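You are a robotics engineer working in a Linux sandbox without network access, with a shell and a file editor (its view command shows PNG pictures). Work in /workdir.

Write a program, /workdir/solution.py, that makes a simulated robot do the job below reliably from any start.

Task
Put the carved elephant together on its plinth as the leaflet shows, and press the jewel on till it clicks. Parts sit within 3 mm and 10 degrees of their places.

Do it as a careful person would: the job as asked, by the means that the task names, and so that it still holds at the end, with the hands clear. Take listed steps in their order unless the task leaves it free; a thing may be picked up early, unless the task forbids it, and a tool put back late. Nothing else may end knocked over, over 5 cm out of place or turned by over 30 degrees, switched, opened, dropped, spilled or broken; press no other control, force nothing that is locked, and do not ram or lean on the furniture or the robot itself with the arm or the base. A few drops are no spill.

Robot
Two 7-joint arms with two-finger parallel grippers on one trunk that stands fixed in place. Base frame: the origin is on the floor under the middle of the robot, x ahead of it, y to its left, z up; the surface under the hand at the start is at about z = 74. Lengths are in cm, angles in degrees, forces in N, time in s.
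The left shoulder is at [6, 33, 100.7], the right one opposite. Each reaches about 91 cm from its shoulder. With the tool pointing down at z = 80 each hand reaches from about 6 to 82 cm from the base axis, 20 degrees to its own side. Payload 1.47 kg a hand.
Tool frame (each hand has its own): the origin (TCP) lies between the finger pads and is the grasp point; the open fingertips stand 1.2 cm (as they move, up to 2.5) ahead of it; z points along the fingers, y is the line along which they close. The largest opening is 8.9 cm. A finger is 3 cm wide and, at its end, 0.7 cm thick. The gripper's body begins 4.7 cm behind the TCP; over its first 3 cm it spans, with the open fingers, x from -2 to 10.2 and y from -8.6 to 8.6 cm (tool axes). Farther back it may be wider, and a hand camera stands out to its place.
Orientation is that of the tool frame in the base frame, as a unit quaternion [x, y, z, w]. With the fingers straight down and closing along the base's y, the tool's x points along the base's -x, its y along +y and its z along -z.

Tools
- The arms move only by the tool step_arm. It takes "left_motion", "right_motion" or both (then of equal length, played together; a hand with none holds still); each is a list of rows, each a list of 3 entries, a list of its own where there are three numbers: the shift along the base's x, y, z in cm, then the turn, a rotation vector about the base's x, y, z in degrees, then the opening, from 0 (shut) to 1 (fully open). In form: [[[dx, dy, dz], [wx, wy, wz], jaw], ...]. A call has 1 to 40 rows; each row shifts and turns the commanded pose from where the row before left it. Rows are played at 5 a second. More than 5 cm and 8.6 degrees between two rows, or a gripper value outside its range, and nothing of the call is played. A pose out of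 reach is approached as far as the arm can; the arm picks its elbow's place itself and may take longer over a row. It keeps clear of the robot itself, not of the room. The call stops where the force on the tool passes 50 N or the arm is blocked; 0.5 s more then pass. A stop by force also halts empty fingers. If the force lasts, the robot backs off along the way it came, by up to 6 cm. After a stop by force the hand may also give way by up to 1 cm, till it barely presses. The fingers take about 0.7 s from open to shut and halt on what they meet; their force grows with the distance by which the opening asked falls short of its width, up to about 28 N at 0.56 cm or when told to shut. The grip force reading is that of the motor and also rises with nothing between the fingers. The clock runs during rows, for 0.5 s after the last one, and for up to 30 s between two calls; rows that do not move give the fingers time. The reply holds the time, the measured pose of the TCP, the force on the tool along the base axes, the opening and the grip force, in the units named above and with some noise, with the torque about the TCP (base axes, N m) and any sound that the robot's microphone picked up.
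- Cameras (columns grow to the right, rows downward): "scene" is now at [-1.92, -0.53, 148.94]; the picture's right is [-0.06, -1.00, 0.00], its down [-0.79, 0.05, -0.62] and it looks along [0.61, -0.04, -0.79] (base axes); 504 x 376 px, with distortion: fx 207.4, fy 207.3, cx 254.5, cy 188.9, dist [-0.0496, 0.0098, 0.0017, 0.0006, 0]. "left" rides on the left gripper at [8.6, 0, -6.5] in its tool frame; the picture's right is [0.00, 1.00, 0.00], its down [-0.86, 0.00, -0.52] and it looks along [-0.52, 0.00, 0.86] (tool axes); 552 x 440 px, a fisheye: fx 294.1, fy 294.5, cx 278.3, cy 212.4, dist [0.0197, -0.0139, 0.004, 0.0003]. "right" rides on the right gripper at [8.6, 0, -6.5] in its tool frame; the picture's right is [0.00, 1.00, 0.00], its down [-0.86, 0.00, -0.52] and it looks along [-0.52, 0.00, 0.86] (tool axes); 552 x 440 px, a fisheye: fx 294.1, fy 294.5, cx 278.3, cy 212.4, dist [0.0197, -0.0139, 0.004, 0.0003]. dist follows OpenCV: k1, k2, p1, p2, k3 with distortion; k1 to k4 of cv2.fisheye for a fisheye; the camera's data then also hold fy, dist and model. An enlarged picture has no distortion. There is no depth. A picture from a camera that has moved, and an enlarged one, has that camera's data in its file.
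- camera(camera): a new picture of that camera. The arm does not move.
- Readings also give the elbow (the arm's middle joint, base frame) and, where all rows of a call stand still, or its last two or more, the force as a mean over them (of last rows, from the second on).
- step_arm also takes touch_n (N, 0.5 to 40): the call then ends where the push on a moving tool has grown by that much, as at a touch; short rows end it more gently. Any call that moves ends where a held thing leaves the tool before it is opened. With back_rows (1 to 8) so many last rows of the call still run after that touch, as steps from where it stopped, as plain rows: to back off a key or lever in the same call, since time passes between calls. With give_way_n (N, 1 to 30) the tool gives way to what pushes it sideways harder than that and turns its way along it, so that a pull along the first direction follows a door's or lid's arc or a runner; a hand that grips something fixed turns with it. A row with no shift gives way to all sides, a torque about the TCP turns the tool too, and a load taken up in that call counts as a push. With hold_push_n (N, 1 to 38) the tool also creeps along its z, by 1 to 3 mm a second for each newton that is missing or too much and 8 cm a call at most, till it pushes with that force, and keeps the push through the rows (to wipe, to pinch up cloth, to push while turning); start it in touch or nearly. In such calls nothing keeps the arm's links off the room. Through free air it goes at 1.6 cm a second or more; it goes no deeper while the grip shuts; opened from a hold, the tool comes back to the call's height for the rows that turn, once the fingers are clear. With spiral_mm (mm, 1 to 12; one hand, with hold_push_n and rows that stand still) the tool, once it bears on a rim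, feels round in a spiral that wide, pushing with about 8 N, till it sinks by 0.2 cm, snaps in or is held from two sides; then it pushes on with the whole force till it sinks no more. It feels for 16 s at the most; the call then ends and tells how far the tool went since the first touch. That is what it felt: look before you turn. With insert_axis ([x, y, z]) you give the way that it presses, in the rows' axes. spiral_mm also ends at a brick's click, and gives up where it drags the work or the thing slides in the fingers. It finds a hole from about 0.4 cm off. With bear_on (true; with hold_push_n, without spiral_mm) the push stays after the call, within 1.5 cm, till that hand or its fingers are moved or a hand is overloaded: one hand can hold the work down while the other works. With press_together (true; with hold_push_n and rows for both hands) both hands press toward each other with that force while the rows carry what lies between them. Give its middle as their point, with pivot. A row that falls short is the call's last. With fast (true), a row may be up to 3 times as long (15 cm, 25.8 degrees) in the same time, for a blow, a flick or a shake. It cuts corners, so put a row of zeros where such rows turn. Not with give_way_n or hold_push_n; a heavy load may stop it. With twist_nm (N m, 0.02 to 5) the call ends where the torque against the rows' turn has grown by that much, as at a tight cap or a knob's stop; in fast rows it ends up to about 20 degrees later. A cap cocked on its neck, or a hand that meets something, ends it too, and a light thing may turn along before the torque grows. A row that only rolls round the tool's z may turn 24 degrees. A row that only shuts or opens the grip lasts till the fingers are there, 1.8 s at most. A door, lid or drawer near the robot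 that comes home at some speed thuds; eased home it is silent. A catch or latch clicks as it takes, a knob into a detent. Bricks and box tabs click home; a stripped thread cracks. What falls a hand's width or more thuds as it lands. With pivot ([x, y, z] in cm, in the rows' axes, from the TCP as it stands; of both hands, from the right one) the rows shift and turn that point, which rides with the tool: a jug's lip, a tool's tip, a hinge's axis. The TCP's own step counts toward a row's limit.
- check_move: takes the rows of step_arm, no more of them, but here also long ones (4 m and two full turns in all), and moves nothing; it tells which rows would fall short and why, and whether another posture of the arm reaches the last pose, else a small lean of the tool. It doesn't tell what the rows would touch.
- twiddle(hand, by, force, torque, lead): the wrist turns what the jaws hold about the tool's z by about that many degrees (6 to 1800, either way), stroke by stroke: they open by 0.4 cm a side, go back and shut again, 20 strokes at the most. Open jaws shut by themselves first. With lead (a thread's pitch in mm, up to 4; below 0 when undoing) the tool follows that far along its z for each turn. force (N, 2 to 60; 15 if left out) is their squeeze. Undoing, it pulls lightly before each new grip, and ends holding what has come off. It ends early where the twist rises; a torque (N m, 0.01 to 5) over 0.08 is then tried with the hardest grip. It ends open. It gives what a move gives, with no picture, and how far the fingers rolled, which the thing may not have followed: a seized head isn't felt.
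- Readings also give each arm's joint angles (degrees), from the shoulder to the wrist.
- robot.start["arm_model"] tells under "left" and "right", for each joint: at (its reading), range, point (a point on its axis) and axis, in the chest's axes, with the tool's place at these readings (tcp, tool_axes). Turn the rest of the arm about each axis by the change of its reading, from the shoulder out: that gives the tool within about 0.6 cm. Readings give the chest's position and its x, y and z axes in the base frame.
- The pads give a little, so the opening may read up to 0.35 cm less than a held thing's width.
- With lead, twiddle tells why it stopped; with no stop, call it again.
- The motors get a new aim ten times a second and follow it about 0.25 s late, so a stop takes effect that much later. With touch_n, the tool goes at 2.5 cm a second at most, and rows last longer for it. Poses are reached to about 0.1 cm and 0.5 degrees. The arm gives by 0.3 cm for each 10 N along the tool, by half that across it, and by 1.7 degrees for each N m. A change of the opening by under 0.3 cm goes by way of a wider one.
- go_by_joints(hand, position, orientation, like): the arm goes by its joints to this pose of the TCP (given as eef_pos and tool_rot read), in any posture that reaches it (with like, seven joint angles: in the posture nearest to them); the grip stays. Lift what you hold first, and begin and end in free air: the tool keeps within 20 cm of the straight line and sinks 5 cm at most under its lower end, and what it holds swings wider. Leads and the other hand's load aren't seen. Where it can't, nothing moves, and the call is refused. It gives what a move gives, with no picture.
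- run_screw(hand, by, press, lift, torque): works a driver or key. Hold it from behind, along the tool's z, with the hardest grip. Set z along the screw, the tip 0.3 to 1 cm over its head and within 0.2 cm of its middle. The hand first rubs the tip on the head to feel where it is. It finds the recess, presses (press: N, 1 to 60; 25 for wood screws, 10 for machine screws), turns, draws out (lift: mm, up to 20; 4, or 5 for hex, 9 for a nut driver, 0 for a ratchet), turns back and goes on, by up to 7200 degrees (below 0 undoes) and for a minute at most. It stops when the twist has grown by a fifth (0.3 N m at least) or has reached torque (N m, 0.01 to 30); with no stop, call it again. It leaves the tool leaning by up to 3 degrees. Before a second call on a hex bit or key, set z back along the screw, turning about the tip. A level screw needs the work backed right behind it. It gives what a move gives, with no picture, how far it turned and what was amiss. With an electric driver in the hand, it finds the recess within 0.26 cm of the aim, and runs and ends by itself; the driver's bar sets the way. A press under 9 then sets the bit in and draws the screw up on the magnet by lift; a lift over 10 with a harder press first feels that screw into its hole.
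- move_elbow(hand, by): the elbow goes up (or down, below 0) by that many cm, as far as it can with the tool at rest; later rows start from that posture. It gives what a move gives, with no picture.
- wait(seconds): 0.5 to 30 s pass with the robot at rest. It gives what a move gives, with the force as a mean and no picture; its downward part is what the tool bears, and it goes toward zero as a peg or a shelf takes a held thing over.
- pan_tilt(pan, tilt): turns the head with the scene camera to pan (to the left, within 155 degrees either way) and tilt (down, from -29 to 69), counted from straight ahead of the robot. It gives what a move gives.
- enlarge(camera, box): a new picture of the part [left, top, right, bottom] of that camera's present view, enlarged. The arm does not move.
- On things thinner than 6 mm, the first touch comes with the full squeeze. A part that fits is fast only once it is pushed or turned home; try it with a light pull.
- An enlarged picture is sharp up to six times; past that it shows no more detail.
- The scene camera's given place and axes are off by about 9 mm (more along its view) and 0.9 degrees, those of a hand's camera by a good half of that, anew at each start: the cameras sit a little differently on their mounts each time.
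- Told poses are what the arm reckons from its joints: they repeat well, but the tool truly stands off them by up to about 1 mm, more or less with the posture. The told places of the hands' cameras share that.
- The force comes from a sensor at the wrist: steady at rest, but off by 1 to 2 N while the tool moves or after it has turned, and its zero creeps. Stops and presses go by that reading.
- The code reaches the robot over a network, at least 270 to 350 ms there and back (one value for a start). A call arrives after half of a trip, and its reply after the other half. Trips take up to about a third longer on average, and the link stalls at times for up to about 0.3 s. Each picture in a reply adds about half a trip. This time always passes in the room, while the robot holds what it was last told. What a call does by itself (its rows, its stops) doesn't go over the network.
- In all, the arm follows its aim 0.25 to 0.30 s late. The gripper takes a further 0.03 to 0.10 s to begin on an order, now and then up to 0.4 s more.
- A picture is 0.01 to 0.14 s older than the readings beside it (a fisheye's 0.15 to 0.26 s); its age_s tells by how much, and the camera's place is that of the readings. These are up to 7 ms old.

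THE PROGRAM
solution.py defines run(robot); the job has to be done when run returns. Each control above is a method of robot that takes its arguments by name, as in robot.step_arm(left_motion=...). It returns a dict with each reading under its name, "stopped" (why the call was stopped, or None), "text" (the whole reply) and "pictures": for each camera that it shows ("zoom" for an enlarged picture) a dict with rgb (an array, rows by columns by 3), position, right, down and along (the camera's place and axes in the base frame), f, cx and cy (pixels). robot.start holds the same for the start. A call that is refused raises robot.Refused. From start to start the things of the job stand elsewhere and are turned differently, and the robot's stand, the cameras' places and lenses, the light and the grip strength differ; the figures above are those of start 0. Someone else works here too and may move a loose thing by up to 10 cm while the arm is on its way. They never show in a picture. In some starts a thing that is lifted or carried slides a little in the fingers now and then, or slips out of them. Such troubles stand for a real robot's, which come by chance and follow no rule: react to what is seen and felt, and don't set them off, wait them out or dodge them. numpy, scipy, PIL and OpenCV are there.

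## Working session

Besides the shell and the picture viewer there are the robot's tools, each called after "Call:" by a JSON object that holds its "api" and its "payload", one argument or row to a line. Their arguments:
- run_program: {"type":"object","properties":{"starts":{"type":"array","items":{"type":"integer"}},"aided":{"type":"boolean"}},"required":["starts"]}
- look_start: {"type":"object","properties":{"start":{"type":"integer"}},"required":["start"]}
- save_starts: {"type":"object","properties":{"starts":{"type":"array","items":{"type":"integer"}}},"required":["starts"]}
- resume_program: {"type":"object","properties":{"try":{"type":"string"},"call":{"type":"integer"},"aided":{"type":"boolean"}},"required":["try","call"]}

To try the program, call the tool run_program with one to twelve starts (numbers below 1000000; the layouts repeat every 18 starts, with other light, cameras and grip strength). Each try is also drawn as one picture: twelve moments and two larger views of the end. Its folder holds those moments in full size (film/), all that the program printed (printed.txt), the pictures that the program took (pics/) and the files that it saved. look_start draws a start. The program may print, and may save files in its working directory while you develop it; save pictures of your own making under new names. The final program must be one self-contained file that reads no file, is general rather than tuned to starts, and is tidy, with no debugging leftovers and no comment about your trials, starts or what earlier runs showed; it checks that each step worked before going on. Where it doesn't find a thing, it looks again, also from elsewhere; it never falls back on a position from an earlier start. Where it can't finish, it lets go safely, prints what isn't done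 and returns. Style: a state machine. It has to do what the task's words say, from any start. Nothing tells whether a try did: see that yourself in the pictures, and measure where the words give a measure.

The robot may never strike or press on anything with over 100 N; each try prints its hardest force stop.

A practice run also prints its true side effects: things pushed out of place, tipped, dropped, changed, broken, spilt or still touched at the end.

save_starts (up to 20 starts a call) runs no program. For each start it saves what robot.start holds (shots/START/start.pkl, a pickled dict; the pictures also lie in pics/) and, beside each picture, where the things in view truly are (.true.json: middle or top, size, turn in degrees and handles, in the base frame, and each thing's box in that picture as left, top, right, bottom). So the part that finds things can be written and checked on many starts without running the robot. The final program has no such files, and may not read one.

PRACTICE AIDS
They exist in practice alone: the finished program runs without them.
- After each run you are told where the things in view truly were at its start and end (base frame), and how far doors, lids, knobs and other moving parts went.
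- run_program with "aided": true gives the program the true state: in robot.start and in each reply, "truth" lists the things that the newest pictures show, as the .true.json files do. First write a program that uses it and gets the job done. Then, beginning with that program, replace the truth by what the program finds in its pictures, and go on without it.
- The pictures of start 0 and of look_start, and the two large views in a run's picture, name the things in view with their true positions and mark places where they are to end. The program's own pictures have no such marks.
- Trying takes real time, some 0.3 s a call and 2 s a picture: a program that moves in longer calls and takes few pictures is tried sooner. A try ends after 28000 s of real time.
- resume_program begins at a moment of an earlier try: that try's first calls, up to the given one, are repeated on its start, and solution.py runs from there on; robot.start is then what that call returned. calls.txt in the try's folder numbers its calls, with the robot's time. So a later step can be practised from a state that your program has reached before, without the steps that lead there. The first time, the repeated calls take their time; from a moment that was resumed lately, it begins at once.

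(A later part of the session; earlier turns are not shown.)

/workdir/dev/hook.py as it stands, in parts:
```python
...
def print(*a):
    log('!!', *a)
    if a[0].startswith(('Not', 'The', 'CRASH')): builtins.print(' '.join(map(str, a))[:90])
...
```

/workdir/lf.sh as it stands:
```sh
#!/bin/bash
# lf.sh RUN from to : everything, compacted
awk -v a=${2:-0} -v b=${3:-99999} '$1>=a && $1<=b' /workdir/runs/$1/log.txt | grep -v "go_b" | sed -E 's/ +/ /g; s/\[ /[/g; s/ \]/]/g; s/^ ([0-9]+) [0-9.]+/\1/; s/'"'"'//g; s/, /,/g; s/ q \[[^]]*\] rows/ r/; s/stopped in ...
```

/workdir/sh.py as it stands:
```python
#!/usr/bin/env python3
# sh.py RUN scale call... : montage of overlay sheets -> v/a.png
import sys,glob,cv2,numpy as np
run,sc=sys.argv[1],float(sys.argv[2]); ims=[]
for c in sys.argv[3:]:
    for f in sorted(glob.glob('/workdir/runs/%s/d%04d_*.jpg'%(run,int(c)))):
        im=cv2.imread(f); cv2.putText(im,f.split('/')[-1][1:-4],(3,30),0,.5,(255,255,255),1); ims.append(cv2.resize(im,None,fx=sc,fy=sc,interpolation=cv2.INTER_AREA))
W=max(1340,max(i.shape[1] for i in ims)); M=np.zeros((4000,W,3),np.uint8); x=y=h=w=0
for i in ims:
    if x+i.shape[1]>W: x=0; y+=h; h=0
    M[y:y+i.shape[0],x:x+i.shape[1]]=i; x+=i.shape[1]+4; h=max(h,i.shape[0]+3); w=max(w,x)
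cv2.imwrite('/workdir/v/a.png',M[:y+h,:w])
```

```bash
cd /workdir && cat src/80_job.py
```

```text
# ----------------------------------------------------------- state machine

class State(Enum):
    SURVEY = auto()       # find the table and what is on it
    CALIBRATE = auto()    # find how the cameras sit
    CHOOSE = auto()       # take up the leaflet's next step, or first clear away a part that it would hem in
    LOCATE = auto()       # look closely at the part
    PLAN = auto()         # choose hand and grasp
    APPROACH = auto()     # hover over the part and see that it is still there
    DRAG = auto()         # slide a part that is hard to get at to open table
    PICK = auto()
    ROUTE = auto()        # see how the part is held and whether that will do for its seat
    HAND_OVER = auto()
    SET_DOWN = auto()     # lay the part where it can be gripped better
    CARRY = auto()
    ALIGN = auto()
    INSERT = auto()
    PRESS = auto()        # the jewel, till it clicks
    VERIFY = auto()       # see that the part is home before letting go
    RELEASE = auto()
    INSPECT = auto()      # see that parts have stayed in their seats
    MEND = auto()         # take hold again of a part that has not
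    SEEK = auto()         # look over the table for whatever has moved or is missing
    RECOVER = auto()
    GIVE_UP = auto()
    DONE = auto()


@dataclass(eq=False)
class Step:
    """One seat on the elephant, and the part that is in it."""
    name: str
    kind: Kind
    carrier: "Step"
    local: np.ndarray
    part: Thing = None
    stance: Stance = None
    checked: bool = True
    setbacks: int = 0

    @property
    def seat(self):
        return (self.carrier.part.pose if self.carrier.part else self.carrier.seat) @ self.local

    @property
    def outlet(self):
        return self.seat[:3, 2] * (self.kind.depth + 0.9)

    def nearest_seat(self, part):
        """The seat, turned as the part's symmetry allows to be most like the part's pose."""
        local = inverse(self.seat) @ part.pose
        yaw = heading(swing(local[:3, 2], Z) @ local)
        return self.seat @ turn(Z, yaw if self.kind.period == ROUND else self.kind.period * round(yaw / self.kind.period))

    def slack(self, looseness):
        play = looseness * np.array([0.03, 0.03, 0.03, 0.7, 0.7, 0.01 if self.kind.period == ROUND else 1.2])
        return Slack(self.part, play, inverse(self.carrier.part.pose) @ self.nearest_seat(self.part))

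    def error(self, part):
        """How far a part is beside its seat, above it, and turned from it."""
        six = twist(inverse(self.nearest_seat(part)) @ part.pose)
        return length(six[:2]), six[2], length(six[3:])


def leaflet_steps(plinth, shoulder):
    """The steps in the leaflet's order; the legs farthest from a shoulder go in first."""
    mirror = np.diag([1, -1, 1, 1])
    base = Step("plinth", PLINTH, None, np.eye(4), plinth)
    holes = sorted(LEG_HOLES, key=lambda hole: -length(apply(plinth.pose, hole) - shoulder))
    legs = [Step(f"leg {k + 1}", LEG, base, shift(*hole + PLINTH_TOP * Z)) for k, hole in enumerate(holes)]
    body = Step("body", BODY, base, shift(0, 0, PLINTH_TOP + LEG_TOP))
    saddle = Step("saddle", SADDLE, body, shift(0, 0, BACK_TOP))
    head = Step("head", HEAD, body, shift(*NECK))
    cup = Step("cup", CUP, body, shift(0, 0, BACK_TOP + SADDLE_TOP))
    return [base, *legs, body, saddle, head,
            Step("left tusk", TUSK, head, TUSK_SOCKET),
            Step("right tusk", TUSK, head, mirror @ TUSK_SOCKET @ mirror),
            Step("left ear", EAR, head, shift(*EAR_SLOT)),
            Step("right ear", EAR, head, mirror @ shift(*EAR_SLOT) @ mirror @ turn(Z, 180)),
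            Step("tail", TAIL, body, shift(*RUMP)),
            cup, Step("jewel", JEWEL, cup, shift(0, 0, CUP_TOP))]


SLIDES = sorted(grid((0, -1, 1), [0], (0, 1, -1), [0], range(-60, 61, 20), [0]), key=lambda six: length(six / (1, 1, 1, 1, 20, 1)))


def held_slack(part, looseness):
    """A held part can slide and swivel between the pads."""
    deviations = looseness * np.array([0.3, 0.1, 0.3, 2.5, 6, 2.5])
    return Slack(part, deviations, frame=inverse(part.local) @ shift(0, 0, 1.5))


def has_slid(part, grasp):
    """Whether a part is held otherwise than was planned."""
    slide = twist(part.local @ grasp)
    return length(slide[:3]) > 0.5 or length(slide[3:]) > 8


class Job:
    PATIENCE = 12

    def __init__(self, robot):
        self.rig = Rig(robot)
        self.world, self.eyes = self.rig.world, Eyes(self.rig)
        self.steps, self.step = [], Step("survey", TABLE, None, np.eye(4))
        self.part = self.hand = self.study = self.stance = self.grasp = self.meeting = self.pull = None
        self.exits, self.stances, self.troubles, self.accessible = [], {}, Counter(), set()
        self.state = State.SURVEY

    def run(self):
        while self.state is not State.DONE:
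            try:
                self.state = getattr(self, self.state.name.lower())()
            except Setback as setback:
                print(f"{self.step.name}: {setback}")
                self.step.setbacks += 1
                self.troubles[self.part] += 1
                self.state = State.RECOVER if self.step.setbacks < self.PATIENCE else State.GIVE_UP

    # What the states share.

    def built(self):
        return [step.part for step in self.steps if step.part]

    def waiting(self):
        return [step for step in self.steps if not step.part]

    def loose(self, kind):
        """The parts of a kind that lie about, in the order in which they are tried."""
        return sorted((thing for thing in self.world.of(kind) if thing not in self.built()),
                      key=lambda thing: (self.troubles[thing], thing is not self.part, thing.centre[0]))

    def wanted(self):
        """The kind of part that is needed next, if none is at hand."""
        return next((step.kind for step in self.waiting()[:1] if not self.loose(step.kind)), None)

    def is_due(self):
        return self.step is self.waiting()[0]

    def world_at(self, step):
        """The world with the elephant built up to a step."""
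        earlier = itertools.takewhile(lambda other: other is not step, self.steps)
        coming = [Thing(other.kind, other.seat) for other in earlier if not other.part]
        return replace(self.world, things=self.world.things + coming)

    def effort(self, world, part, pose):
        """The cost of the easiest way to pick a part up."""
        return min(least_cost(taking_stances(world, hand, part, pose)) for hand in self.rig.hands)

    def hemmed_in(self):
        """The steps and their parts that will be hard to get at later on: once the legs are in, or when they are due."""
        later, used = [step for step in self.waiting() if step.kind is not LEG], self.loose(LEG)
        for step in later:
            stage = later[0] if self.step.kind is LEG else step
            for part in self.loose(step.kind):
                if (part, stage) not in self.accessible and self.troubles[part] < 3 and stage is not self.step:
                    world = self.world_at(stage)
                    world.things = world.known(*used)[1:]
                    near = length(part.centre - self.steps[0].part.centre) < 24
                    effort = self.effort(world, part, part.pose) if near else 0
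                    if effort < 5:
                        self.accessible.add((part, stage))
                    elif effort > min(self.effort(self.world, part, part.pose) + 2, 9):
                        yield step, part
            used += self.loose(step.kind)

    def free_hands(self):
        return [hand for hand in self.rig.hands if not hand.load]

    def doubt_the_work(self):
        for step in self.steps[1:]:
            step.checked = not step.part

    def built_slacks(self):
        """The plinth may have been nudged, and every joint has a little play."""
        return [resting_slack(self.steps[0].part, 0.4, 3)] + [step.slack(1) for step in self.steps[1:] if step.part]

    def study_load(self, looseness):
        part = self.part
        return Study(self.eyes, part, [held_slack(part, looseness)], part.centre, part.shape.radius + 2)

    def study_seat(self, radius, helper=None):
        """Sees how the part in the fingers stands to its seat.  It takes a helper's view to tell a slide."""
        part, carrier = self.part, self.step.carrier.part
        point = (self.step.seat[:3, 3] + part.centre) / 2
        study = Study(self.eyes, part, [held_slack(part, 1 if helper else 0.15)] + self.built_slacks(), point,
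                      radius + 0.5 * part.shape.radius, carrier)
        study.pursue(self.cameras(), helper, 0.05, 0.1 * radius + 0.2)
        if helper:
            study.cast_about(SLIDES)
        if study.refutes(carrier):
            self.doubt_the_work()
            raise Setback(f"the {carrier.kind.name} is not where it was")
        if study.refutes(part) and (helper or study.support(part)[0] < 0.3):
            raise Setback("the part is not clearly seen in the fingers")

    def withdraw(self):
        while self.exits:
            hand, pose = self.exits[-1]
            if not hand.other.load:
                self.rig.park(hand.other)
            self.exits.pop()
            self.rig.glide(hand, pose, first=0.2)

    def cameras(self):
        return [self.eyes.head] + [hand.camera for hand in self.rig.hands]

    def seat_stances(self, hand, grasps):
        step = self.step
        return Stances(self.world_at(step), hand, self.part, grasps, step.seat @ step.kind.spins, step.outlet)

    def leaves(self, hand):
        if hand not in self.stances:
            self.stances[hand] = self.seat_stances(hand, grasps_of(self.part.kind))
        return self.stances[hand]

    def detour(self):
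        """What it costs to set the part down and take it anew; this grows with each setback."""
        return 5.5 + 2 * self.step.setbacks + min(12, *(least_cost(self.leaves(hand)) for hand in self.rig.hands))

    def best_take(self, takes):
        """The stance that begins the best way to the seat: straight, by the other hand or by way of the table."""
        plans = []
        for hand in takes:
            if self.is_due() and all(cost > 4.5 for cost, _ in plans):
                plans += direct_plans(takes[hand], self.leaves(hand))
        if all(cost > 7 for cost, _ in plans):
            detour = self.detour() + 1.5
            for hand in takes:
                givings = assortment(takes[hand], 12)
                plans += [(take.cost + detour, take) for take in givings]
                if givings and self.part.kind.passable and self.is_due():
                    pair = handover_pair(self.part.kind, givings, assortment(self.leaves(hand.other), 30))
                    plans += [(pair[0] + 1, pair[1])] if pair else []
        if not plans:
            raise Setback("neither hand can get at the part")
        return min(plans, key=by_score)[1]

    def best_drag(self, effort):
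        """A stance and a shift that make a part much easier to pick up than it is, or None."""
        part, world, options = self.part, self.world_at(self.step), []
        if effort > 5.5:
            ways = sorted(dragging_stances(self.world, part), key=lambda way: way[0].cost - 0.3 * length(way[1]))
            options = [(self.effort(world, part, shifted(part.pose, move)) + 0.4 * stance.cost, stance, move)
                       for stance, move in ways[:12]]
        return min([option for option in options if option[0] < effort - 1], key=by_score, default=())[1:]

    def hands_by_nearness(self, point):
        return sorted(self.rig.hands, key=lambda hand: (bool(hand.load), length(hand.arm.shoulder - point)))

    def hover(self, hand, pose, posture):
        postures, change = hand.arm.follow(pose[None], posture)
        if np.isinf(change[0]):
            raise Setback("the place is out of reach")
        self.rig.park(hand.other)
        self.rig.travel(hand, postures[0])

    def reach_in(self, hand, goal, ease=0.05):
        """Takes the open fingers round the part, feeling for anything in their way and easing off from it."""
        if length(apply(inverse(goal), hand.tool.pose[:3, 3]) + Stances.BACK_OFF * Z) > 1.5:
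            raise Setback("the part is not where it was")
        self.exits = [(hand, hand.tool.pose)]
        self.rig.sweep(hand, goal @ shift(0, 0, -4.5))
        if self.rig.glide(hand, goal, last=0.08, touch_n=3.5)["stopped"]:
            if length(hand.tool.pose[:3, 3] - goal[:3, 3]) > 0.4:
                raise Setback("the fingers met something on their way to the part")
            self.rig.glide(hand, hand.tool.pose @ shift(0, 0, -ease))

    def take_hold(self, hand):
        """Closes the fingers as planned.  A grip that fails is less trusted from then on."""
        try:
            self.rig.seize(hand, self.part, self.stance.width)
        except Setback:
            grasps = grasps_of(self.part.kind)
            grasps.costs[grasps.grips == self.stance.grip] += 1.2
            raise

    def leave(self, hand):
        """Opens the fingers and draws them back."""
        away = hand.tool.pose @ shift(0, 0, -Stances.BACK_OFF)
        self.exits = [(hand, away)]
        self.rig.let_go(hand)
        self.rig.sweep(hand, away, first=0.3)
        self.exits = []

    def lay(self, stance, rest):
        """Lowers the load till it touches the table, and leaves it there."""
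        hand, above = stance.hand, shifted(stance.tool, (2 + Stances.LIFT) * Z)
        self.hover(hand, above, stance.posture)
        self.exits = [(hand, above)]
        self.rig.glide(hand, shifted(stance.tool, -0.4 * Z), last=0.05, touch_n=3)
        self.rig.glide(hand, shifted(hand.tool.pose, 0.1 * Z))
        hand.unload().put(rest, self.world.table)
        self.leave(hand)

    def start_anew(self):
        self.step.setbacks += 1
        return State.CHOOSE if self.step.setbacks < self.PATIENCE else State.GIVE_UP

    def in_line(self, offset):
        """The tool's pose that holds the part in line with its seat, at an offset."""
        return shifted(self.step.nearest_seat(self.part), offset) @ inverse(self.part.local)

    # The states.

    def survey(self):
        for hand in self.rig.hands:
            self.rig.follow(hand, [REST_POSTURE])
        views = self.eyes.find_table(pan=(-5, -12, 2)[self.step.setbacks % 3])
        self.eyes.take_stock(views, thorough=False)
        if self.eyes.missing():
            self.eyes.take_stock(views, thorough=True)
        if not self.world.of(PLINTH):
            raise Setback("the plinth is not in sight")
        return State.CALIBRATE

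    def calibrate(self):
        self.eyes.calibrate()
        plinth = self.world.of(PLINTH)[0]
        if plinth.pose[:2, 0] @ plinth.centre[:2] > 0:  # facing the robot, the elephant has its tusks within reach
            plinth.local = plinth.local @ turn(Z, 180)
        self.steps = leaflet_steps(plinth, self.rig.hands[0].arm.shoulder)
        for step in self.waiting():
            self.eyes.scout(self.rig.hands, step.kind, plinth.centre)
        return State.CHOOSE

    def choose(self):
        if not self.waiting():
            print("The elephant is together and the jewel has clicked.")
            return State.DONE
        if self.hand and self.hand.load:
            return State.ROUTE
        self.step, self.stances = self.waiting()[0], {}
        if self.wanted():
            raise Setback("the part is not in sight")
        self.part = self.loose(self.step.kind)[0]
        self.step, self.part = next(self.hemmed_in(), (self.step, self.part))
        return State.LOCATE

    def locate(self):
        part = self.part
        slacks = [resting_slack(thing) for thing in (part, part.parent) if thing is not self.world.table]
        self.study = Study(self.eyes, part, slacks, part.centre, part.shape.radius + 2)
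        self.study.pursue(self.cameras(), self.hands_by_nearness(part.centre)[0], 0.16, 0.8)
        self.eyes.reconsider(self.study)
        if self.study.support(part)[0] < 0.5:
            part.put(part.pose)
            raise Setback("the part is not where it was")
        self.eyes.ground(self.study)
        return State.PLAN

    def plan(self):
        hands = self.hands_by_nearness(self.part.centre)
        takes = {hand: taking_stances(self.world, hand, self.part, self.part.pose) for hand in hands}
        self.stance, self.pull = self.best_drag(min(map(least_cost, takes.values()))) or (self.best_take(takes), None)
        self.hand, self.grasp = self.stance.hand, inverse(self.part.pose) @ self.stance.tool
        return State.APPROACH

    def approach(self):
        hand, part, study = self.hand, self.part, self.study
        self.rig.set_fingers(hand, self.stance.opening if self.pull is None else 0)
        self.hover(hand, self.stance.tool @ shift(0, 0, -Stances.BACK_OFF), self.stance.posture)
        earlier = len(study.views)
        for camera in (hand.camera, self.eyes.head):
            if len(study.views) == earlier:
                study.look(camera)
        study.fit(0.5)
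        score, share = support(study.views[earlier:], part, self.world.scene())
        if share > 0 and score < 0.45:
            part.put(part.pose)
            raise Setback("the part is not where it was")
        return State.PICK if self.pull is None else State.DRAG

    def drag(self):
        hand, part, goal = self.hand, self.part, self.part.pose @ self.grasp
        hand.mishaps.append(goal)
        self.reach_in(hand, shifted(goal, 0.4 * Z))
        self.rig.glide(hand, shifted(goal, -0.2 * Z), 0.05, 0.05, touch_n=2)
        start = hand.tool.pose
        self.rig.glide(hand, shifted(start, self.pull), 0.25, 0.25, hold_push_n=4, insert_axis=[0, 0, -1])
        moved, self.exits = (hand.tool.pose - start)[:3, 3], []
        self.rig.sweep(hand, shifted(hand.tool.pose, Stances.LIFT * Z), first=0.2)
        if moved[2] < -0.4:
            part.put(part.pose)
            raise Setback("the fingers slid off the part")
        part.put(shifted(part.pose, moved * (1, 1, 0)), self.world.table)
        return self.start_anew()

    def pick(self):
        hand, part, goal = self.hand, self.part, self.part.pose @ self.grasp
        ease = 0.05 + max(0, fingertip(self.stance.width) - fingertip(hand.opening))
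        if part.centre[2] < self.world.table.pose[2, 3] + THIN:  # round a thin part the fingers go down till they touch
            sinkings = np.arange(0, 0.61, 0.03)
            grippers = carried(np.array([shifted(goal, -d * Z) for d in sinkings]), gripper_balls([hand.opening])[0])
            goal = shifted(goal, -sinkings[self.world.clearance(grippers, [part], feeling=True) > -0.15].max(initial=0) * Z)
        hand.mishaps.append(goal)
        self.reach_in(hand, goal, ease)
        hand.mishaps.pop()
        self.take_hold(hand)
        above = shifted(hand.tool.pose, (2 + Stances.LIFT) * Z)
        self.exits = [(hand, above)]
        self.rig.sweep(hand, above, first=0.2)
        self.exits = []
        return State.ROUTE

    def route(self):
        hand, part = self.hand, self.part
        glance = self.study_load(0.15).pursue([hand.camera, self.eyes.head], None, 0, 0.3)
        if glance.support(part)[0] < 0.65 or self.step.setbacks > 1:
            self.study_load(1).pursue(self.cameras(), hand.other, 0.09, 0.7).cast_about(SLIDES)
        if not self.is_due():
            return State.SET_DOWN
        table = self.seat_stances(hand, present_grasp(hand))
        hand.tries += 1
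        if len(cheapest([table])) and table.stance(0).cost < 19 - 3 * hand.tries:
            self.stance = table.stance(0)
            return State.CARRY
        if self.step.setbacks > 1:
            hand.mishaps += list(table.poses @ inverse(part.local))
        held = Stance(hand, part.pose, inverse(part.local), hand.width, hand.posture)
        pair = part.kind.passable and handover_pair(part.kind, [held], assortment(self.leaves(hand.other), 30))
        if not pair or pair[0] > self.detour() or hand.tries > 3:
            return State.SET_DOWN
        self.grasp, self.stance = pair[2:]
        self.meeting = meeting(self.world, hand, self.grasp)
        return State.HAND_OVER if self.meeting else State.SET_DOWN

    def hand_over(self):
        giver, taker, part = self.hand, self.hand.other, self.part
        self.rig.park(taker)
        self.rig.set_fingers(taker, self.stance.opening)
        for hand, posture in zip((giver, taker), self.meeting):
            self.rig.travel(hand, posture)
        planned = part.local
        study = self.study_load(1).pursue(self.cameras(), None, 0, 0.6)
        if study.refutes(part) or has_slid(part, inverse(planned)):
            raise Setback("the part has shifted in the fingers")
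        self.reach_in(taker, part.pose @ self.grasp)
        self.take_hold(taker)
        self.hand, giver.load = taker, None
        self.leave(giver)
        return State.ROUTE

    def set_down(self):
        options, world = [], self.world_at(self.step)
        fitter = min(self.hands_by_nearness(self.part.centre), key=lambda hand: least_cost(self.leaves(hand)))
        side = 0.15 * self.hand.arm.shoulder[1] + 0.25 * fitter.arm.shoulder[1]
        for stance, rest in itertools.islice(resting_stances(world, self.hand, side), 24):
            costs = [30]
            for hand in self.rig.hands:
                takes = taking_stances(world, hand, self.part, rest)
                costs += [cost for cost, _ in direct_plans(takes, self.leaves(hand))]
                if self.part.kind.passable:
                    costs.append(least_cost(takes) + least_cost(self.leaves(hand.other)) + 3.5)
            options.append((stance.cost + min(costs), stance, rest))
            if min(options, key=by_score)[0] < 7 + 0.5 * len(options):
                break
        choice = min(options, key=by_score)[1:] if options else next(leaning_stances(world, self.hand, side), None)
        if not choice:
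            raise Setback("there is no place to set the part down")
        self.lay(*choice)
        return self.start_anew()

    def carry(self):
        hand, step = self.hand, self.step
        self.hover(hand, shifted(self.stance.tool, step.outlet + Stances.LIFT * Z), self.stance.posture)
        self.study_seat(6)
        if has_slid(self.part, self.stance.grasp):
            raise Setback("the part has shifted in the fingers")
        self.exits = [(hand, hand.tool.pose)]
        goal = self.in_line(step.outlet)
        self.rig.sweep(hand, goal, last=0.3, touch_n=4)
        self.exits.append((hand, goal))
        return State.ALIGN

    def align(self):
        hand, step = self.hand, self.step
        for _ in range(4):
            self.study_seat(3, hand.other)
            if has_slid(self.part, self.stance.grasp):
                raise Setback("the part has shifted in the fingers")
            aside, _, turned = step.error(self.part)
            if aside < 0.2 and turned < 2.5:
                return State.INSERT
            self.rig.sweep(hand, self.in_line(step.outlet), last=0.3)
        raise Setback("the part does not come into line with its seat")

    def insert(self):
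        hand, step = self.hand, self.step
        axis = step.seat[:3, 2]
        self.rig.clicked = False
        self.rig.glide(hand, self.in_line((step.kind.depth + 0.25) * axis), 0.2, 0.2)
        self.rig.glide(hand, self.in_line(-0.08 * axis), 0.08, 0.08, touch_n=4)
        proud = step.error(self.part)[1]
        if step.kind is JEWEL and proud < 0.6:
            return State.PRESS
        if proud < 0.25:
            return State.VERIFY
        if step.kind is CUP:
            self.part.local = self.part.local @ turn(Z, PETAL)
            raise Setback("its square hole is not in line with the peg; turning it on by a petal")
        raise Setback(f"the part stopped {proud:.1f} cm short of its seat")

    def press(self):
        self.rig.set_fingers(self.hand, 0)
        for force in (8, 15, 22, 30):
            if not self.rig.clicked:
                self.rig.glide(self.hand, shifted(self.hand.tool.pose, -0.04 * force * Z), 0.04, 0.04, touch_n=force)
                self.rig.glide(self.hand, self.in_line(0.03 * Z), 0.1, 0.1)
        if not self.rig.clicked:
            raise Setback("the jewel did not click")
        return State.RELEASE

    def verify(self):
        self.study_seat(3)
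        aside, proud, turned = self.step.error(self.part)
        if aside > 0.25 or proud > 0.25 or turned > 7:
            raise Setback("the part is not seen in its seat")
        return State.RELEASE

    def release(self):
        hand, step = self.hand, self.step
        self.rig.park(hand.other)
        step.stance = replace(self.stance, grasp=inverse(self.part.local))
        step.part, step.checked = hand.unload(step.carrier.part), False
        self.leave(hand)
        if not self.waiting():
            self.doubt_the_work()
        return State.INSPECT

    def inspect(self):
        step = next((step for step in reversed(self.steps) if not step.checked), None)
        if step is None:
            return State.SEEK
        part, step.checked = step.part, True
        slacks = [step.slack(6)] + [slack for slack in self.built_slacks() if slack.thing is not part]
        study = Study(self.eyes, part, slacks, part.centre, part.shape.radius + 2.5, step.carrier.part)
        helper = self.hand.other if self.hand.load else self.hand
        for tolerance in (0.12, 0):
            study.pursue([helper.camera, self.eyes.head] if tolerance else [], helper, tolerance, 0.6)
            aside, proud, turned = step.error(part)
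            if not study.refutes(part) and np.hypot(aside, proud) < 0.25 and turned < 8.5:
                return State.INSPECT
        print(f"{step.name}: it is not in its seat")
        step.setbacks += 1
        if study.refutes(part):
            for other in self.steps[::-1]:
                if other.part and other.part.rides_on(part):
                    other.part.put(other.part.pose)
                    other.part, other.checked = None, True
        elif not self.hand.load:
            self.step, self.part, self.stances = step, part, {}
            return State.MEND
        return State.INSPECT

    def mend(self):
        step = self.step
        self.hand, self.stance, step.checked = step.stance.hand, step.stance, False
        tool = self.part.pose @ self.stance.grasp
        gripper = carried(tool, gripper_balls([self.stance.opening]))
        if step.setbacks >= self.PATIENCE or self.world.clearance(gripper, [self.part])[0] < 0:
            return State.GIVE_UP
        self.rig.set_fingers(self.hand, self.stance.opening)
        self.hover(self.hand, tool @ shift(0, 0, -Stances.BACK_OFF), self.stance.posture)
        self.reach_in(self.hand, tool)
        self.rig.seize(self.hand, self.part, self.stance.width)
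        step.part = None
        self.exits = [(self.hand, shifted(tool, step.outlet + up * Z)) for up in (Stances.LIFT, 0)]
        self.rig.glide(self.hand, self.in_line(-0.15 * step.seat[:3, 2]), 0.08, 0.08, touch_n=6)
        return State.PRESS if step.kind is JEWEL else State.VERIFY

    def seek(self):
        self.rig.park(*self.free_hands())
        if not all(step.checked for step in self.steps):
            self.rig.park(self.hand)
        views = self.eyes.tiles(self.world.table)
        changed = self.eyes.review(views)
        if changed or self.wanted():
            self.eyes.take_stock(views, thorough=True)
        if self.wanted():
            self.eyes.scout(self.free_hands(), self.wanted(), (self.part or self.steps[0].part).centre)
        return State.CHOOSE if all(step.checked for step in self.steps) else State.INSPECT

    def recover(self):
        self.withdraw()
        return State.SEEK if self.steps else State.SURVEY

    def give_up(self):
        with suppress(Setback):
            self.withdraw()
        with suppress(Setback, StopIteration):
            if self.hand and self.hand.load:
                ways = (stances(self.world, self.hand, 0) for stances in (resting_stances, leaning_stances))
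                self.lay(*next(itertools.chain(*ways)))
        with suppress(Setback):
            if self.world.table:
                self.rig.park(*self.free_hands())
        undone = [step.name for step in self.steps if not (step.part and step.checked)]
        print("Not done:", ", ".join(undone) if self.steps else "everything")
        return State.DONE


def run(robot):
    Job(robot).run()
```

```bash
cd /workdir && W=170 ./lf.sh 031_start82 400 445
```

```text
400 step r [79.45 -36.66 78.18] w .84 r 1 
401 step r [79.5 -36.61 85.2] w .8 r 10 
401 ROUTE left tusk 
403 fit tusk [r,s] moved [.04 -.03 .07 -.08 -.63 -.33] d.044 sup [.79 .82] true-est [.07 .04 .14]
403 stance right cost 2.6 tilt 81 tip [-.4 -.03 2.54] dir [.87 .01 .49]
403 CARRY left tusk 
410 fit tusk [s,r] moved [-.02 -.01 -.03 -.06 .32 -.03] d.171 sup [.68 .8] ref [.78 .47] err [4.89 2.61 .7] true-est [.02 -.24 .05]
411 step r [61.26 10.14 84.87] w .8 r 11 {touch_n: 4} 
411 ALIGN left tusk 
419 fit tusk [s,r,l,l] moved [.03 -.01 -.22 -.28 -2.4 -.09] d.048 sup [.84 .94] ref [.91 .92] err [.13 1.8 2.92] true-est [-.07 -.12 .01]
420 step r [61.16 10.55 84.85] w .8 r 2 
427 fit tusk [s,l,r,l] moved [-.05 0. .01 -.08 .84 -.08] d.048 sup [.87 .93] ref [.91 .93] err [.07 2.02 .8] true-est [-.05 -.07 .01]
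427 INSERT left tusk 
428 step r [61.61 10.02 84.81] w .8 r 4 
429 step r [62.33 8.8 84.64] w .8 r 19 {touch_n: 4} 
429 VERIFY left tusk 
431 fit tusk [l,r] moved [-.04 -0. .01 .16 -.34 -.07] d.065 sup [.79 .61] ref [.89 .93] err [.08 -.03 1.86] true-est [-.04 .01 .09]
431 RELEASE left tusk 
433 step r [62.33 8.76 84.65] w 1.72 r 3 
434 step r [59.49 2.4 85.68] w 1.72 r 8 
434 INSPECT left tusk 
436 fit tusk [r,s] moved [.37 .09 -.12 -3.37 -2.57 -.02] d.103 sup [.71 .7] ref [.87 .97] err [.47 -.14 2.68] true-est [-.2 -.06 .12]
441 fit tusk [r,s,r,r] moved [.51 -.01 .06 -.53 .11 .07] d.051 sup [.45 .8] ref [.86 .98] err [.95 -.01 3.26] true-est [-.55 -.43 .24]
441 !! left tusk: it is not in its seat
441 MEND left tusk 
441 GIVE_UP left tusk 
442 !! Not done: left tusk,right tusk,left ear,right ear,tail,cup,jewel
442 END real 1345 cpu 231
```

```bash
cd /workdir && ls runs/031_start82 | tail -30; cat sh2.py; cat dev/ld.py
```

```text
s0324_VERIFY.pkl
s0327_RELEASE.pkl
s0330_INSPECT.pkl
s0332_INSPECT.pkl
s0332_SEEK.pkl
s0340_CHOOSE.pkl
s0340_LOCATE.pkl
s0344_PLAN.pkl
s0353_ROUTE.pkl
s0355_CARRY.pkl
s0361_ALIGN.pkl
s0370_INSERT.pkl
s0372_VERIFY.pkl
s0375_RELEASE.pkl
s0378_INSPECT.pkl
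s0380_INSPECT.pkl
s0380_SEEK.pkl
s0388_CHOOSE.pkl
s0388_LOCATE.pkl
s0393_PLAN.pkl
s0401_ROUTE.pkl
s0403_CARRY.pkl
s0411_ALIGN.pkl
s0427_INSERT.pkl
s0429_VERIFY.pkl
s0431_RELEASE.pkl
s0434_INSPECT.pkl
s0441_GIVE_UP.pkl
s0441_MEND.pkl
solution.py
#!/usr/bin/env python3
# sh2.py scale RUN:call,call ... -> v/a.png
import sys,os,cv2,numpy as np
I=[]
for a in sys.argv[2:]:
    r,c=a.split(':'); os.system('/workdir/sh.py %s %s %s'%(r,sys.argv[1],c.replace(',',' '))); I.append(cv2.imread('/workdir/v/a.png')); os.remove('/workdir/v/a.png')
w=max(i.shape[1] for i in I); cv2.imwrite('/workdir/v/a.png',np.vstack([np.pad(i,((0,0),(0,w-i.shape[1]),(0,0))) for i in I]))
exec(open('/workdir/dev/dv.py').read())
os.chdir('/workdir/v'); exec(open('/workdir/dev/hook.py').read()); RESUME=STOP=None; print=builtins.print; _LOG=sys.stdout
def load(p):
    j=_load(sorted(glob.glob('/workdir/runs/'+p+'*.pkl'))[0],None); _D['job']=j; return j
_save=lambda j:None
def _dump(job,path):
    job.study=None; job.stances={}
    with open(path,'wb') as f:
        p = _P(f); N = _named(); p.ids = {id(v): k for k, v in N.items()}; p.ids.update({id(v.shape): k + '.shape' for k, v in N.items() if isinstance(v, Kind)}); p.dump(job)
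def show(s): return '%s c%.1f w%.1f tilt%.0f tip%s dir%s x%s q%s'%(s.hand.name[0],s.cost,s.width,angle_between(s.tool[:3, 2], -Z),apply(s.grasp, [0, 0, fingertip(s.width)]),s.grasp[:3,2],s.grasp[:3,0],s.posture.round())
def pic(run,call):
    d=glob.glob('/workdir/runs/'+run)[0]
    calls=[int(l.split()[0]) for l in open(d+'/calls.txt') if 'enlarge' in l]
    fs=sorted(glob.glob(d+'/pics/*_zoom.png'),key=lambda f:int(os.path.basename(f).split('_')[0]))
    f=fs[calls.index(call)-len(calls)]; p=json.load(open(f[:-3]+'json')); p['rgb']=cv2.imread(f)[...,::-1].copy(); return p
def views_of(j,run,calls):
    out=[]
    for c in calls:
        p=pic(run,c); cam=j.eyes.head
        if p['rgb'].shape[:2]!=(376,504) and p['position'][2]<140:
            last=[l.split() for l in open('/workdir/runs/'+run+'/log.txt') if l.split()[2:3] in (['go_b'],['step']) and int(l.split()[0])<c][-1]
            cam=j.rig.hands['lr'.index(last[3])].camera
        out.append(j.eyes.view(cam,p,p['rgb']))
        if cam is not j.eyes.head: out[-1].spheres=NO_BALLS
    return out
def why(j,T,row=0,cols=None):
    h=T.hand;W=T.world
    for c in cols or range(len(T.poses)):
        tool=T.poses[c]@T.grasps.tools[row]; w=T.grasps.widths[row]
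        q,cc=W.postures(h,tool[None],h.other.balls(REST_POSTURE[None])[0]); out=[]
        for end in (tool@shift(0,0,-7),shifted(tool,T.outlet+5*Z)):
            e,ch=h.arm.follow(end[None],q); out.append((ch.round()[0],e.round()[0],W.arm_clearance(h,e,NO_BALLS,links_only=True).round(1)[0]))
        print(c,tool[:3,2].round(2),q.round(),cc,out,np.array([W.clearance(carried(tool@shift(0,0,-b),gripper_balls([opening_for(w)])),[T.part])[0] for b in (0,1.5,3.5,7)]))
```

```bash
cd /workdir && cat src/70_eyes.py
```

```text
# ----------------------------------------------------------------- looking

def leverage(thing, point, slacks):
    """How a thing shifts at a point, and how it turns, for each freedom of the slacks."""
    table = np.zeros((6, len(slacks), 6))
    for column, slack in enumerate(slacks):
        if thing is not None and thing.rides_on(slack.thing):
            frame = slack.thing.pose @ slack.frame
            table[:3, column, :3] = table[3:, column, 3:] = frame[:3, :3]
            table[:3, column, 3:] = np.radians(np.cross(frame[:3, :3].T, point - frame[:3, 3]).T)
    return table.reshape(6, -1)


class Study:
    """Gathers views till it is clear where a subject is, by itself or against a reference.

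    The first of the slacks is the subject's own.
    """
    BEARINGS = [(azimuth, elevation) for elevation in (12, 30, 50, 72) for azimuth in range(-135, 136, 30)]

    def __init__(self, eyes, subject, slacks, point, radius, reference=None):
        self.eyes, self.world = eyes, eyes.world
        self.subject, self.reference, self.slacks, self.point, self.radius = subject, reference, slacks, point, radius
        self.things = [slack.thing for slack in slacks if slack.thing.kind]
        self.views, self.information = [], np.diag(np.concatenate([slack.deviations for slack in slacks]) ** -2.0)

    def promise(self, view):
        """The information on the slacks that a view gives."""
        slacks = self.slacks + [Slack(view.wobble, view.camera.wobble)]
        matrix = np.diag(np.concatenate([np.zeros(6 * len(self.slacks)), slacks[-1].deviations ** -2.0]))
        scale = view.scale(self.point)
        for thing in self.things:
            if length(thing.centre - self.point) < self.radius + thing.shape.radius:
                outline = view.outline(thing, self.world.scene(), 0.4 * scale)
                table = sensitivity(view, thing, outline, slacks) / (0.07 * scale + 1.2)
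                table *= np.where(length(outline.contrasts) > 0.3, 1, 0.4)[:, None]
                matrix += table.T @ table * min(1, 40 / max(len(table), 1), len(table) / 12)
        return matrix[:-6, :-6] - matrix[:-6, -6:] @ np.linalg.solve(matrix[-6:, -6:], matrix[-6:, :-6])

    def doubt(self, more=0):
        """The expected error (cm) in the worst direction; turns count as at the end of a short lever."""
        table = leverage(self.subject, self.point, self.slacks) - leverage(self.reference, self.point, self.slacks)
        axis = self.subject.pose[:3, 2] * (self.subject.kind.period == ROUND)
        table[3:] = 0.03 * (np.eye(3) - np.outer(axis, axis)) @ table[3:]
        return np.sqrt(np.linalg.eigvalsh(table @ np.linalg.solve(self.information + more, table.T))[-1])

    def look(self, camera):
        """Adds a picture by the camera as it stands, if the subject is in its sight."""
        foreseen = self.eyes.imagine(camera, camera.lens.pose[:3, 3], self.point, self.radius)
        if foreseen.outline(self.subject, self.world.scene(), 6).share > 0.15:
            view = self.eyes.look(camera, self.point, self.radius)
            if view:
                self.views.append(view)
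                self.information = self.information + self.promise(view)

    def look_from_elsewhere(self, hand):
        """Takes a free hand to a handy place where its camera helps much.  Tells whether there is such a place."""
        doubts, options = [], []
        for azimuth, elevation in self.BEARINGS:
            direction = apply(turn(Z, azimuth) @ turn(Y, elevation), X)
            foreseen = self.eyes.imagine(hand.camera, self.point - 28 * direction, self.point, self.radius, hand)
            more = self.promise(foreseen)
            doubts.append((self.doubt(more) + 0.1 * self.doubt(more - 0.9 * self.information), direction))
        for doubt, direction in sorted(doubts, key=by_score):
            if len(options) < 16:
                options += [(cost + 5 * np.log(doubt), posture)
                            for cost, posture in self.eyes.vantages(hand, self.point, direction)]
        if not self.eyes.take_vantage(hand, options):
            return False
        self.look(hand.camera)
        return True

    def fit(self, reach):
        wobbles = [Slack(view.wobble, view.camera.wobble, np.eye(4)) for view in self.views]
        match(self.views, self.things, self.slacks + wobbles, self.world.scene(), reach)

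    def cast_about(self, offsets):
        """Where the subject fits poorly, fits it again from each offset of its slack and keeps the best."""
        subject, own = self.subject, self.slacks[0]
        score, share = self.support(subject)
        if score > 0.7 or share == 0 or self.doubt() > 0.15:
            return self
        tried = [(score + 0.08, subject.local)]
        for six in offsets:
            subject.local = own.rest @ untwist(six) @ inverse(own.frame)
            slack = Slack(subject, 2 * own.deviations, frame=own.frame)
            match(self.views, [subject], [slack], self.world.scene(), 0.8)
            fit, seen = self.support(subject)
            tried.append((fit * min(1, 1.5 * seen / share), subject.local))
            if tried[-1][0] > 0.8:
                break
        subject.local = max(tried, key=by_score)[1]
        own.rest = subject.local @ own.frame
        self.fit(0.3)
        return self

    def support(self, thing):
        return support(self.views, thing, self.world.scene())

    def refutes(self, thing):
        score, share = self.support(thing)
        return score < 0.45 and share > 0.25

    def pursue(self, cameras, helper, tolerance, reach):
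        """Looks with the cameras as they stand, then with the helping hand from elsewhere if doubt remains."""
        for camera in cameras:
            self.look(camera)
        for _ in range(2):
            if helper is None or self.doubt() < tolerance or not self.look_from_elsewhere(helper):
                break
        self.fit(reach)
        return self


class Eyes:
    """Takes pictures with the three cameras and keeps the world's things up to date."""
    STOCK = {PLINTH: 1, SADDLE: 1, BODY: 1, HEAD: 1, LEG: 4, JEWEL: 1, CUP: 1,
             EAR_HOLDER: 1, LEG_HOLDER: 1, TUSK_REST: 1, EAR: 2, TUSK: 2, TAIL: 1}

    def __init__(self, rig):
        self.rig, self.world, self.head, self.phantoms = rig, rig.world, None, []

    def screens(self, *hands):
        """Balls round all of the arms but their fingers."""
        return np.vstack([hand.balls()[-hand.bulk:] for hand in hands])

    def imagine(self, camera, eye, point, radius, moved=None):
        """The view of a point that a camera would have from some place, with one hand out of the picture."""
        lens = Thing(local=swing(Z, point - eye), parent=Thing(local=shift(*eye)))
        focal = min(camera.size[1] / 2 * length(point - eye) / radius, 6 * camera.focal)
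        hands = [hand for hand in self.rig.hands if hand is not moved]
        frozen = {moved.tool: shift(0, 0, 0)} if moved else {}
        return View(lens, focal, camera.size / 2, camera.size, None, frozen, self.screens(*hands), camera)

    def look(self, camera, point, radius):
        """An enlarged picture of a ball, or None if the camera faces away from it."""
        window = camera.window(point, radius)
        if window is None:
            return None
        self.rig.settle()
        picture = self.rig.ask("enlarge", camera=camera.name, box=window)["pictures"]["zoom"]
        return self.view(camera, picture, picture["rgb"])

    def view(self, camera, picture, rgb):
        if camera is not self.head:
            camera.carrier.local = told_pose(picture) @ inverse(camera.mount)
        frozen = {thing: thing.local for hand in self.rig.hands for thing in [hand.tool] + hand.fingers}
        return View(camera.lens, picture["f"], (picture["cx"], picture["cy"]), rgb.shape[1::-1], rgb, frozen,
                    self.screens(*self.rig.hands), camera)

    def vantages(self, hand, point, direction, distances=(22, 28, 36)):
        """The best few postures, each after its cost, in which a hand's camera sees a point in that direction."""
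        ray = shift(*point) @ swing(Z, direction)
        choices = grid(range(0, 360, 30), distances, (0, -20))
        lenses = np.array([ray @ turn(Z, roll) @ shift(0, 0, -far) @ turn(X, aim) for roll, far, aim in choices])
        others = hand.other.balls()
        postures, costs = self.world.postures(hand, lenses @ inverse(hand.camera.mount), others, haste=0.01)
        costs += 0.03 * choices[:, 1]
        rows = np.argsort(costs)[:min(np.isfinite(costs).sum(), 12)]
        rows = rows[self.world.arm_clearance(hand, postures[rows], others) > 2.6][:2]
        return list(zip(costs[rows], postures[rows]))

    def take_vantage(self, hand, options):
        """Takes a hand to the best of some vantages to which there is a short way.  Tells whether there is one."""
        for _, posture in sorted(options, key=by_score)[:10]:
            if len(self.world.way(hand, posture) or ()) in (1, 2):
                self.rig.travel(hand, posture)
                return True
        return False

    def find_table(self, pan):
        """Turns the head and seeks the table and the leaflet.  The head's camera is tied to the table from then on."""
        self.rig.act("pan_tilt", pan=pan, tilt=50)
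        picture = self.rig.ask("camera", camera="scene")["pictures"]["scene"]
        matrix = np.array([[picture["f"], 0, picture["cx"]], [0, picture["fy"], picture["cy"]], [0, 0, 1]])
        self.head = Camera("scene", picture, Thing(local=told_pose(picture)), wobble=(0.15, 0.1))
        whole = [self.view(self.head, picture, cv2.undistort(picture["rgb"], matrix, np.array(picture["dist"])))]
        ahead = LEAFLET.places(np.array([75, -5, TABLE_HEIGHT]), (25, 25, 0))
        leaflets = search(whole, LEAFLET, turns(Z, np.arange(-20, 21, 5)), ahead, [], enough=0.4)
        if not leaflets:
            raise Setback("the leaflet is not in sight")
        under = TABLE.places(leaflets[0].pose[:3, 3] - 7 * X, (9, 21, 0))
        tables = search(whole, TABLE, turns(Z, [-3, 0, 3]), under, [], enough=0.3)
        if not tables:
            raise Setback("the table is not in sight")
        table, leaflet = tables[0], leaflets[0]
        tiles = self.tiles(table)
        for views, reach in ((whole, 3), (tiles, 1)):
            match(views, [table], [Slack(table, (2, 2, 1.5, 1, 1, 2))], leaflets, reach)
        self.head.carrier.put(self.head.carrier.pose, table)
        table.local = shift(*table.pose[:2, 3], TABLE_HEIGHT) @ turn(Z, heading(table.pose))
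        leaflet.put(leaflet.pose, table)
        for views, reach in ((whole, 4), (whole + tiles, 1)):
            match(views, leaflets, [resting_slack(leaflet, 3)], tables, reach)
        self.world.table, self.world.things = table, leaflets
        return tiles

    def tiles(self, table):
        views = [self.look(self.head, spot, 16.5) for spot in apply(table.pose, grid((14, -17), (31, 0, -31), [0]))]
        return [view for view in views if view]

    def missing(self):
        return Counter(self.STOCK) - Counter(thing.kind for thing in self.world.things)

    def haunts(self, kind, thorough):
        """Pairs of poses and places in which a kind of thing is sought, the likelier first."""
        table = self.world.table.pose[:3, 3]
        if thorough or kind not in (EAR, TUSK):
            places = kind.places(table, TABLE_HALF)
            places = places[LEAFLET_ROOM.distance(apply(inverse(self.world.of(LEAFLET)[0].pose), places + Z), 1) > 0]
            poses = kind.resting_poses(kind.rests if thorough or kind is TAIL else kind.rests[:1])
            yield poses, places
            if thorough and kind.grips:
                beside = self.world.clearance(np.insert(places + 3 * Z, 3, 0, axis=1)[:, None]) < FAR
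                yield poses, np.vstack([places[beside] + up * Z for up in (0.7, 1.8)])

    def review(self, views):
        """Strikes out the things that are gone from their places, and tells whether there were any."""
        world, gone = self.world, []
        for thing in world.things:
            if thing.parent is None:
                gone.append(thing)
            elif thing.kind is not LEAFLET and thing.parent.kind in (TABLE, *BERTHS):
                score, share = support(views, thing, world.scene())
                if score < 0.6 and share > 0.4:
                    match(views, [thing], [resting_slack(thing, 0.3, 3)], world.scene(), 0.5)
                    if support(views, thing, world.scene())[0] < 0.5:
                        gone.append(thing)
        for thing in gone:
            if thing.kind is PLINTH:
                self.follow_plinth(views, thing)
            else:
                world.things = [other for other in world.things if not other.rides_on(thing)]
                self.phantoms.append(thing)
        return bool(gone)

    def follow_plinth(self, views, plinth):
        """Seeks the plinth, with all that is on it, round the place where it was."""
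        group = [thing for thing in self.world.things if thing.rides_on(plinth)]
        riders = [(thing.kind, inverse(plinth.pose) @ thing.pose) for thing in group if thing is not plinth]
        found = search(views, PLINTH, turns(Z, heading(plinth.pose) + np.arange(-84, 85, 12)),
                       PLINTH.places(plinth.pose[:3, 3], (14, 14, 0)), self.world.known(*group), riders=riders)
        if not found:
            raise Setback("the plinth is not in sight")
        plinth.put(found[0].pose, self.world.table)

    def scout(self, hands, kind, last_seen):
        """Looks down on the table with the hands' cameras till a thing turns up, first where the head cannot see."""
        spots = apply(self.world.table.pose, grid(np.arange(-30, 20, 2), np.arange(-44, 45, 2), [0.5]))
        eye, wanted = self.head.lens.pose[:3, 3], self.missing()[kind]
        odds = 0.03 + (length((spots - last_seen)[:, :2]) < 8)
        for thing in self.world.known(*self.world.of(LEAFLET))[1:]:
            back = inverse(thing.pose)
            odds += np.isfinite(thing.shape.cast(apply(back, eye), unit(spots - eye) @ back[:3, :3].T)).any(1)
        neighbours = cdist(spots, spots) < 13
        while odds.sum() > 0.5 and self.missing()[kind] == wanted > 0:
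            patch = neighbours[(neighbours @ odds).argmax()]
            spot = np.average(spots[patch], 0, odds[patch])
            odds[patch] = 0
            hand = min(hands, key=lambda h: length(h.arm.shoulder - spot))
            self.rig.park(hand.other)
            toward = swing(X, (spot - hand.arm.shoulder) * (1, 1, 0))
            for elevation in (88, 72, 55):
                if self.take_vantage(hand, self.vantages(hand, spot, apply(toward @ turn(Y, elevation), X), (34, 40))):
                    self.take_stock([self.look(hand.camera, spot, 16)], thorough=True)
                    break

    def take_stock(self, views, thorough):
        """Adds the missing things that the views show: first the plain ones, then those among or behind them."""
        for enough in (0.72, 0.6)[-len(self.missing()):]:
            for kind in self.missing():
                for poses, places in self.haunts(kind, thorough):
                    count, known = self.missing()[kind], self.world.known()
                    if not count:
                        break
                    for thing in search(views, kind, poses, places, known, count, enough, phantoms=self.phantoms):
                        thing.put(thing.pose, self.world.table)
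                        self.world.things.append(thing)
            self.fill_berths(views)

    def reconsider(self, study):
        """Seeks a loose part anew, in all its resting poses, if close views do not bear it out well."""
        part, kind = study.subject, study.subject.kind
        score = study.support(part)[0]
        if score < 0.75:
            places = kind.places(np.append(part.centre[:2], self.world.table.pose[2, 3]), (3, 3, 0))
            for view in study.views[-2:]:
                for found in search([view], kind, kind.resting_poses(kind.rests), places, self.world.known(part)):
                    fit = settle(study.views, [found], self.world.known(part))
                    if fit > score + 0.05:
                        score = fit
                        part.put(found.pose, self.world.table)
                        study.slacks[0] = resting_slack(part)

    def ground(self, study):
        """A part that is seen about on the table is on it, and a thin one that lies about flat lies so exactly."""
        part, table = study.subject, self.world.table.pose[2, 3]
        down = min((part.pose[:3, :3] @ unit(rest) for rest in part.kind.rests), key=lambda v: v[2])
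        flat = angle_between(down, -Z) < 9 and part.centre[2] < table + THIN
        if flat:
            part.put(shift(*part.centre) @ swing(down, -Z) @ shifted(part.pose, -part.centre), part.parent)
        if flat or part.bottom < table + 0.35:
            part.put(shifted(part.pose, (table - part.bottom) * Z), part.parent)
        if flat:
            study.slacks[0] = resting_slack(part, flat=True)
            study.fit(0.3)

    def fill_berths(self, views):
        for holder in [thing for thing in self.world.things if thing.kind in BERTHS]:
            kind, berths, _ = BERTHS[holder.kind]
            for thing in [Thing(kind, berth, holder) for berth in berths]:
                if self.missing()[kind] and all(length(thing.centre - t.centre) > 2 for t in self.world.of(kind)):
                    match(views, [thing], [resting_slack(thing)], self.world.scene(), 0.15)
                    if support(views, thing, self.world.scene())[0] > 0.5:
                        self.world.things.append(thing)

    def calibrate(self):
        """Finds how the cameras truly sit, by looking at the things round the plinth from several sides."""
        world, table, plinth = self.world, self.world.table, self.world.of(PLINTH)[0]
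        marks = [thing for thing in world.things if angle_between(thing.pose[:3, 2], Z) < 1 and thing.parent is table]
        slacks = [Slack(table, (2, 2, 0.3, 0.02, 0.02, 1.5)), Slack(self.head.lens, (1, 0.7))]
        slacks += [resting_slack(thing, 0.4, 3) for thing in marks]
        views = self.tiles(table)
        for hand in self.rig.hands:
            slacks.append(Slack(hand.camera.lens, (0.5, 0.5, 0.9, 0.5, 0.5, 0.5), hand.camera.mount))
            toward = swing(X, (plinth.centre - hand.arm.shoulder) * (1, 1, 0))
            count = len(views)
            for azimuth, elevation, far in ((0, 65, 38), (-65, 45, 24), (65, 45, 24), (0, 30, 26), (0, 88, 22)):
                direction = apply(toward @ turn(Z, azimuth) @ turn(Y, elevation), X)
                if self.take_vantage(hand, self.vantages(hand, plinth.centre, direction, (far, far + 6))):
                    views.append(self.look(hand.camera, plinth.centre, 0.5 * far))
                    reach = 1.2 if len(views) > count + 1 else 3.0
                    match(views[6:], marks, slacks[:1] + slacks[2 + len(marks):], world.scene(), reach)
            if len(views) < count + 3 or support(views[count:], plinth, world.scene())[0] < 0.5:
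                raise Setback(f"the {hand.name} camera got no good views of the plinth")
            self.rig.park(hand)
        wobbles = [Slack(view.wobble, view.camera.wobble) for view in views if view.camera is not self.head]
        match(views, marks + [table], slacks + wobbles, world.scene(), 0.7)
        return views
```

```bash
cd /workdir && ls runs/031_start82/d04[34]*; ./sh2.py 0.8 031_start82:436,441; python3 -c "
import cv2; print(cv2.imread('/workdir/v/a.png').shape)"
```

```text
runs/031_start82/d0431_verify_tusk.jpg
runs/031_start82/d0436_inspect_tusk.jpg
runs/031_start82/d0441_inspect_tusk.jpg
(534, 1150, 3)
```

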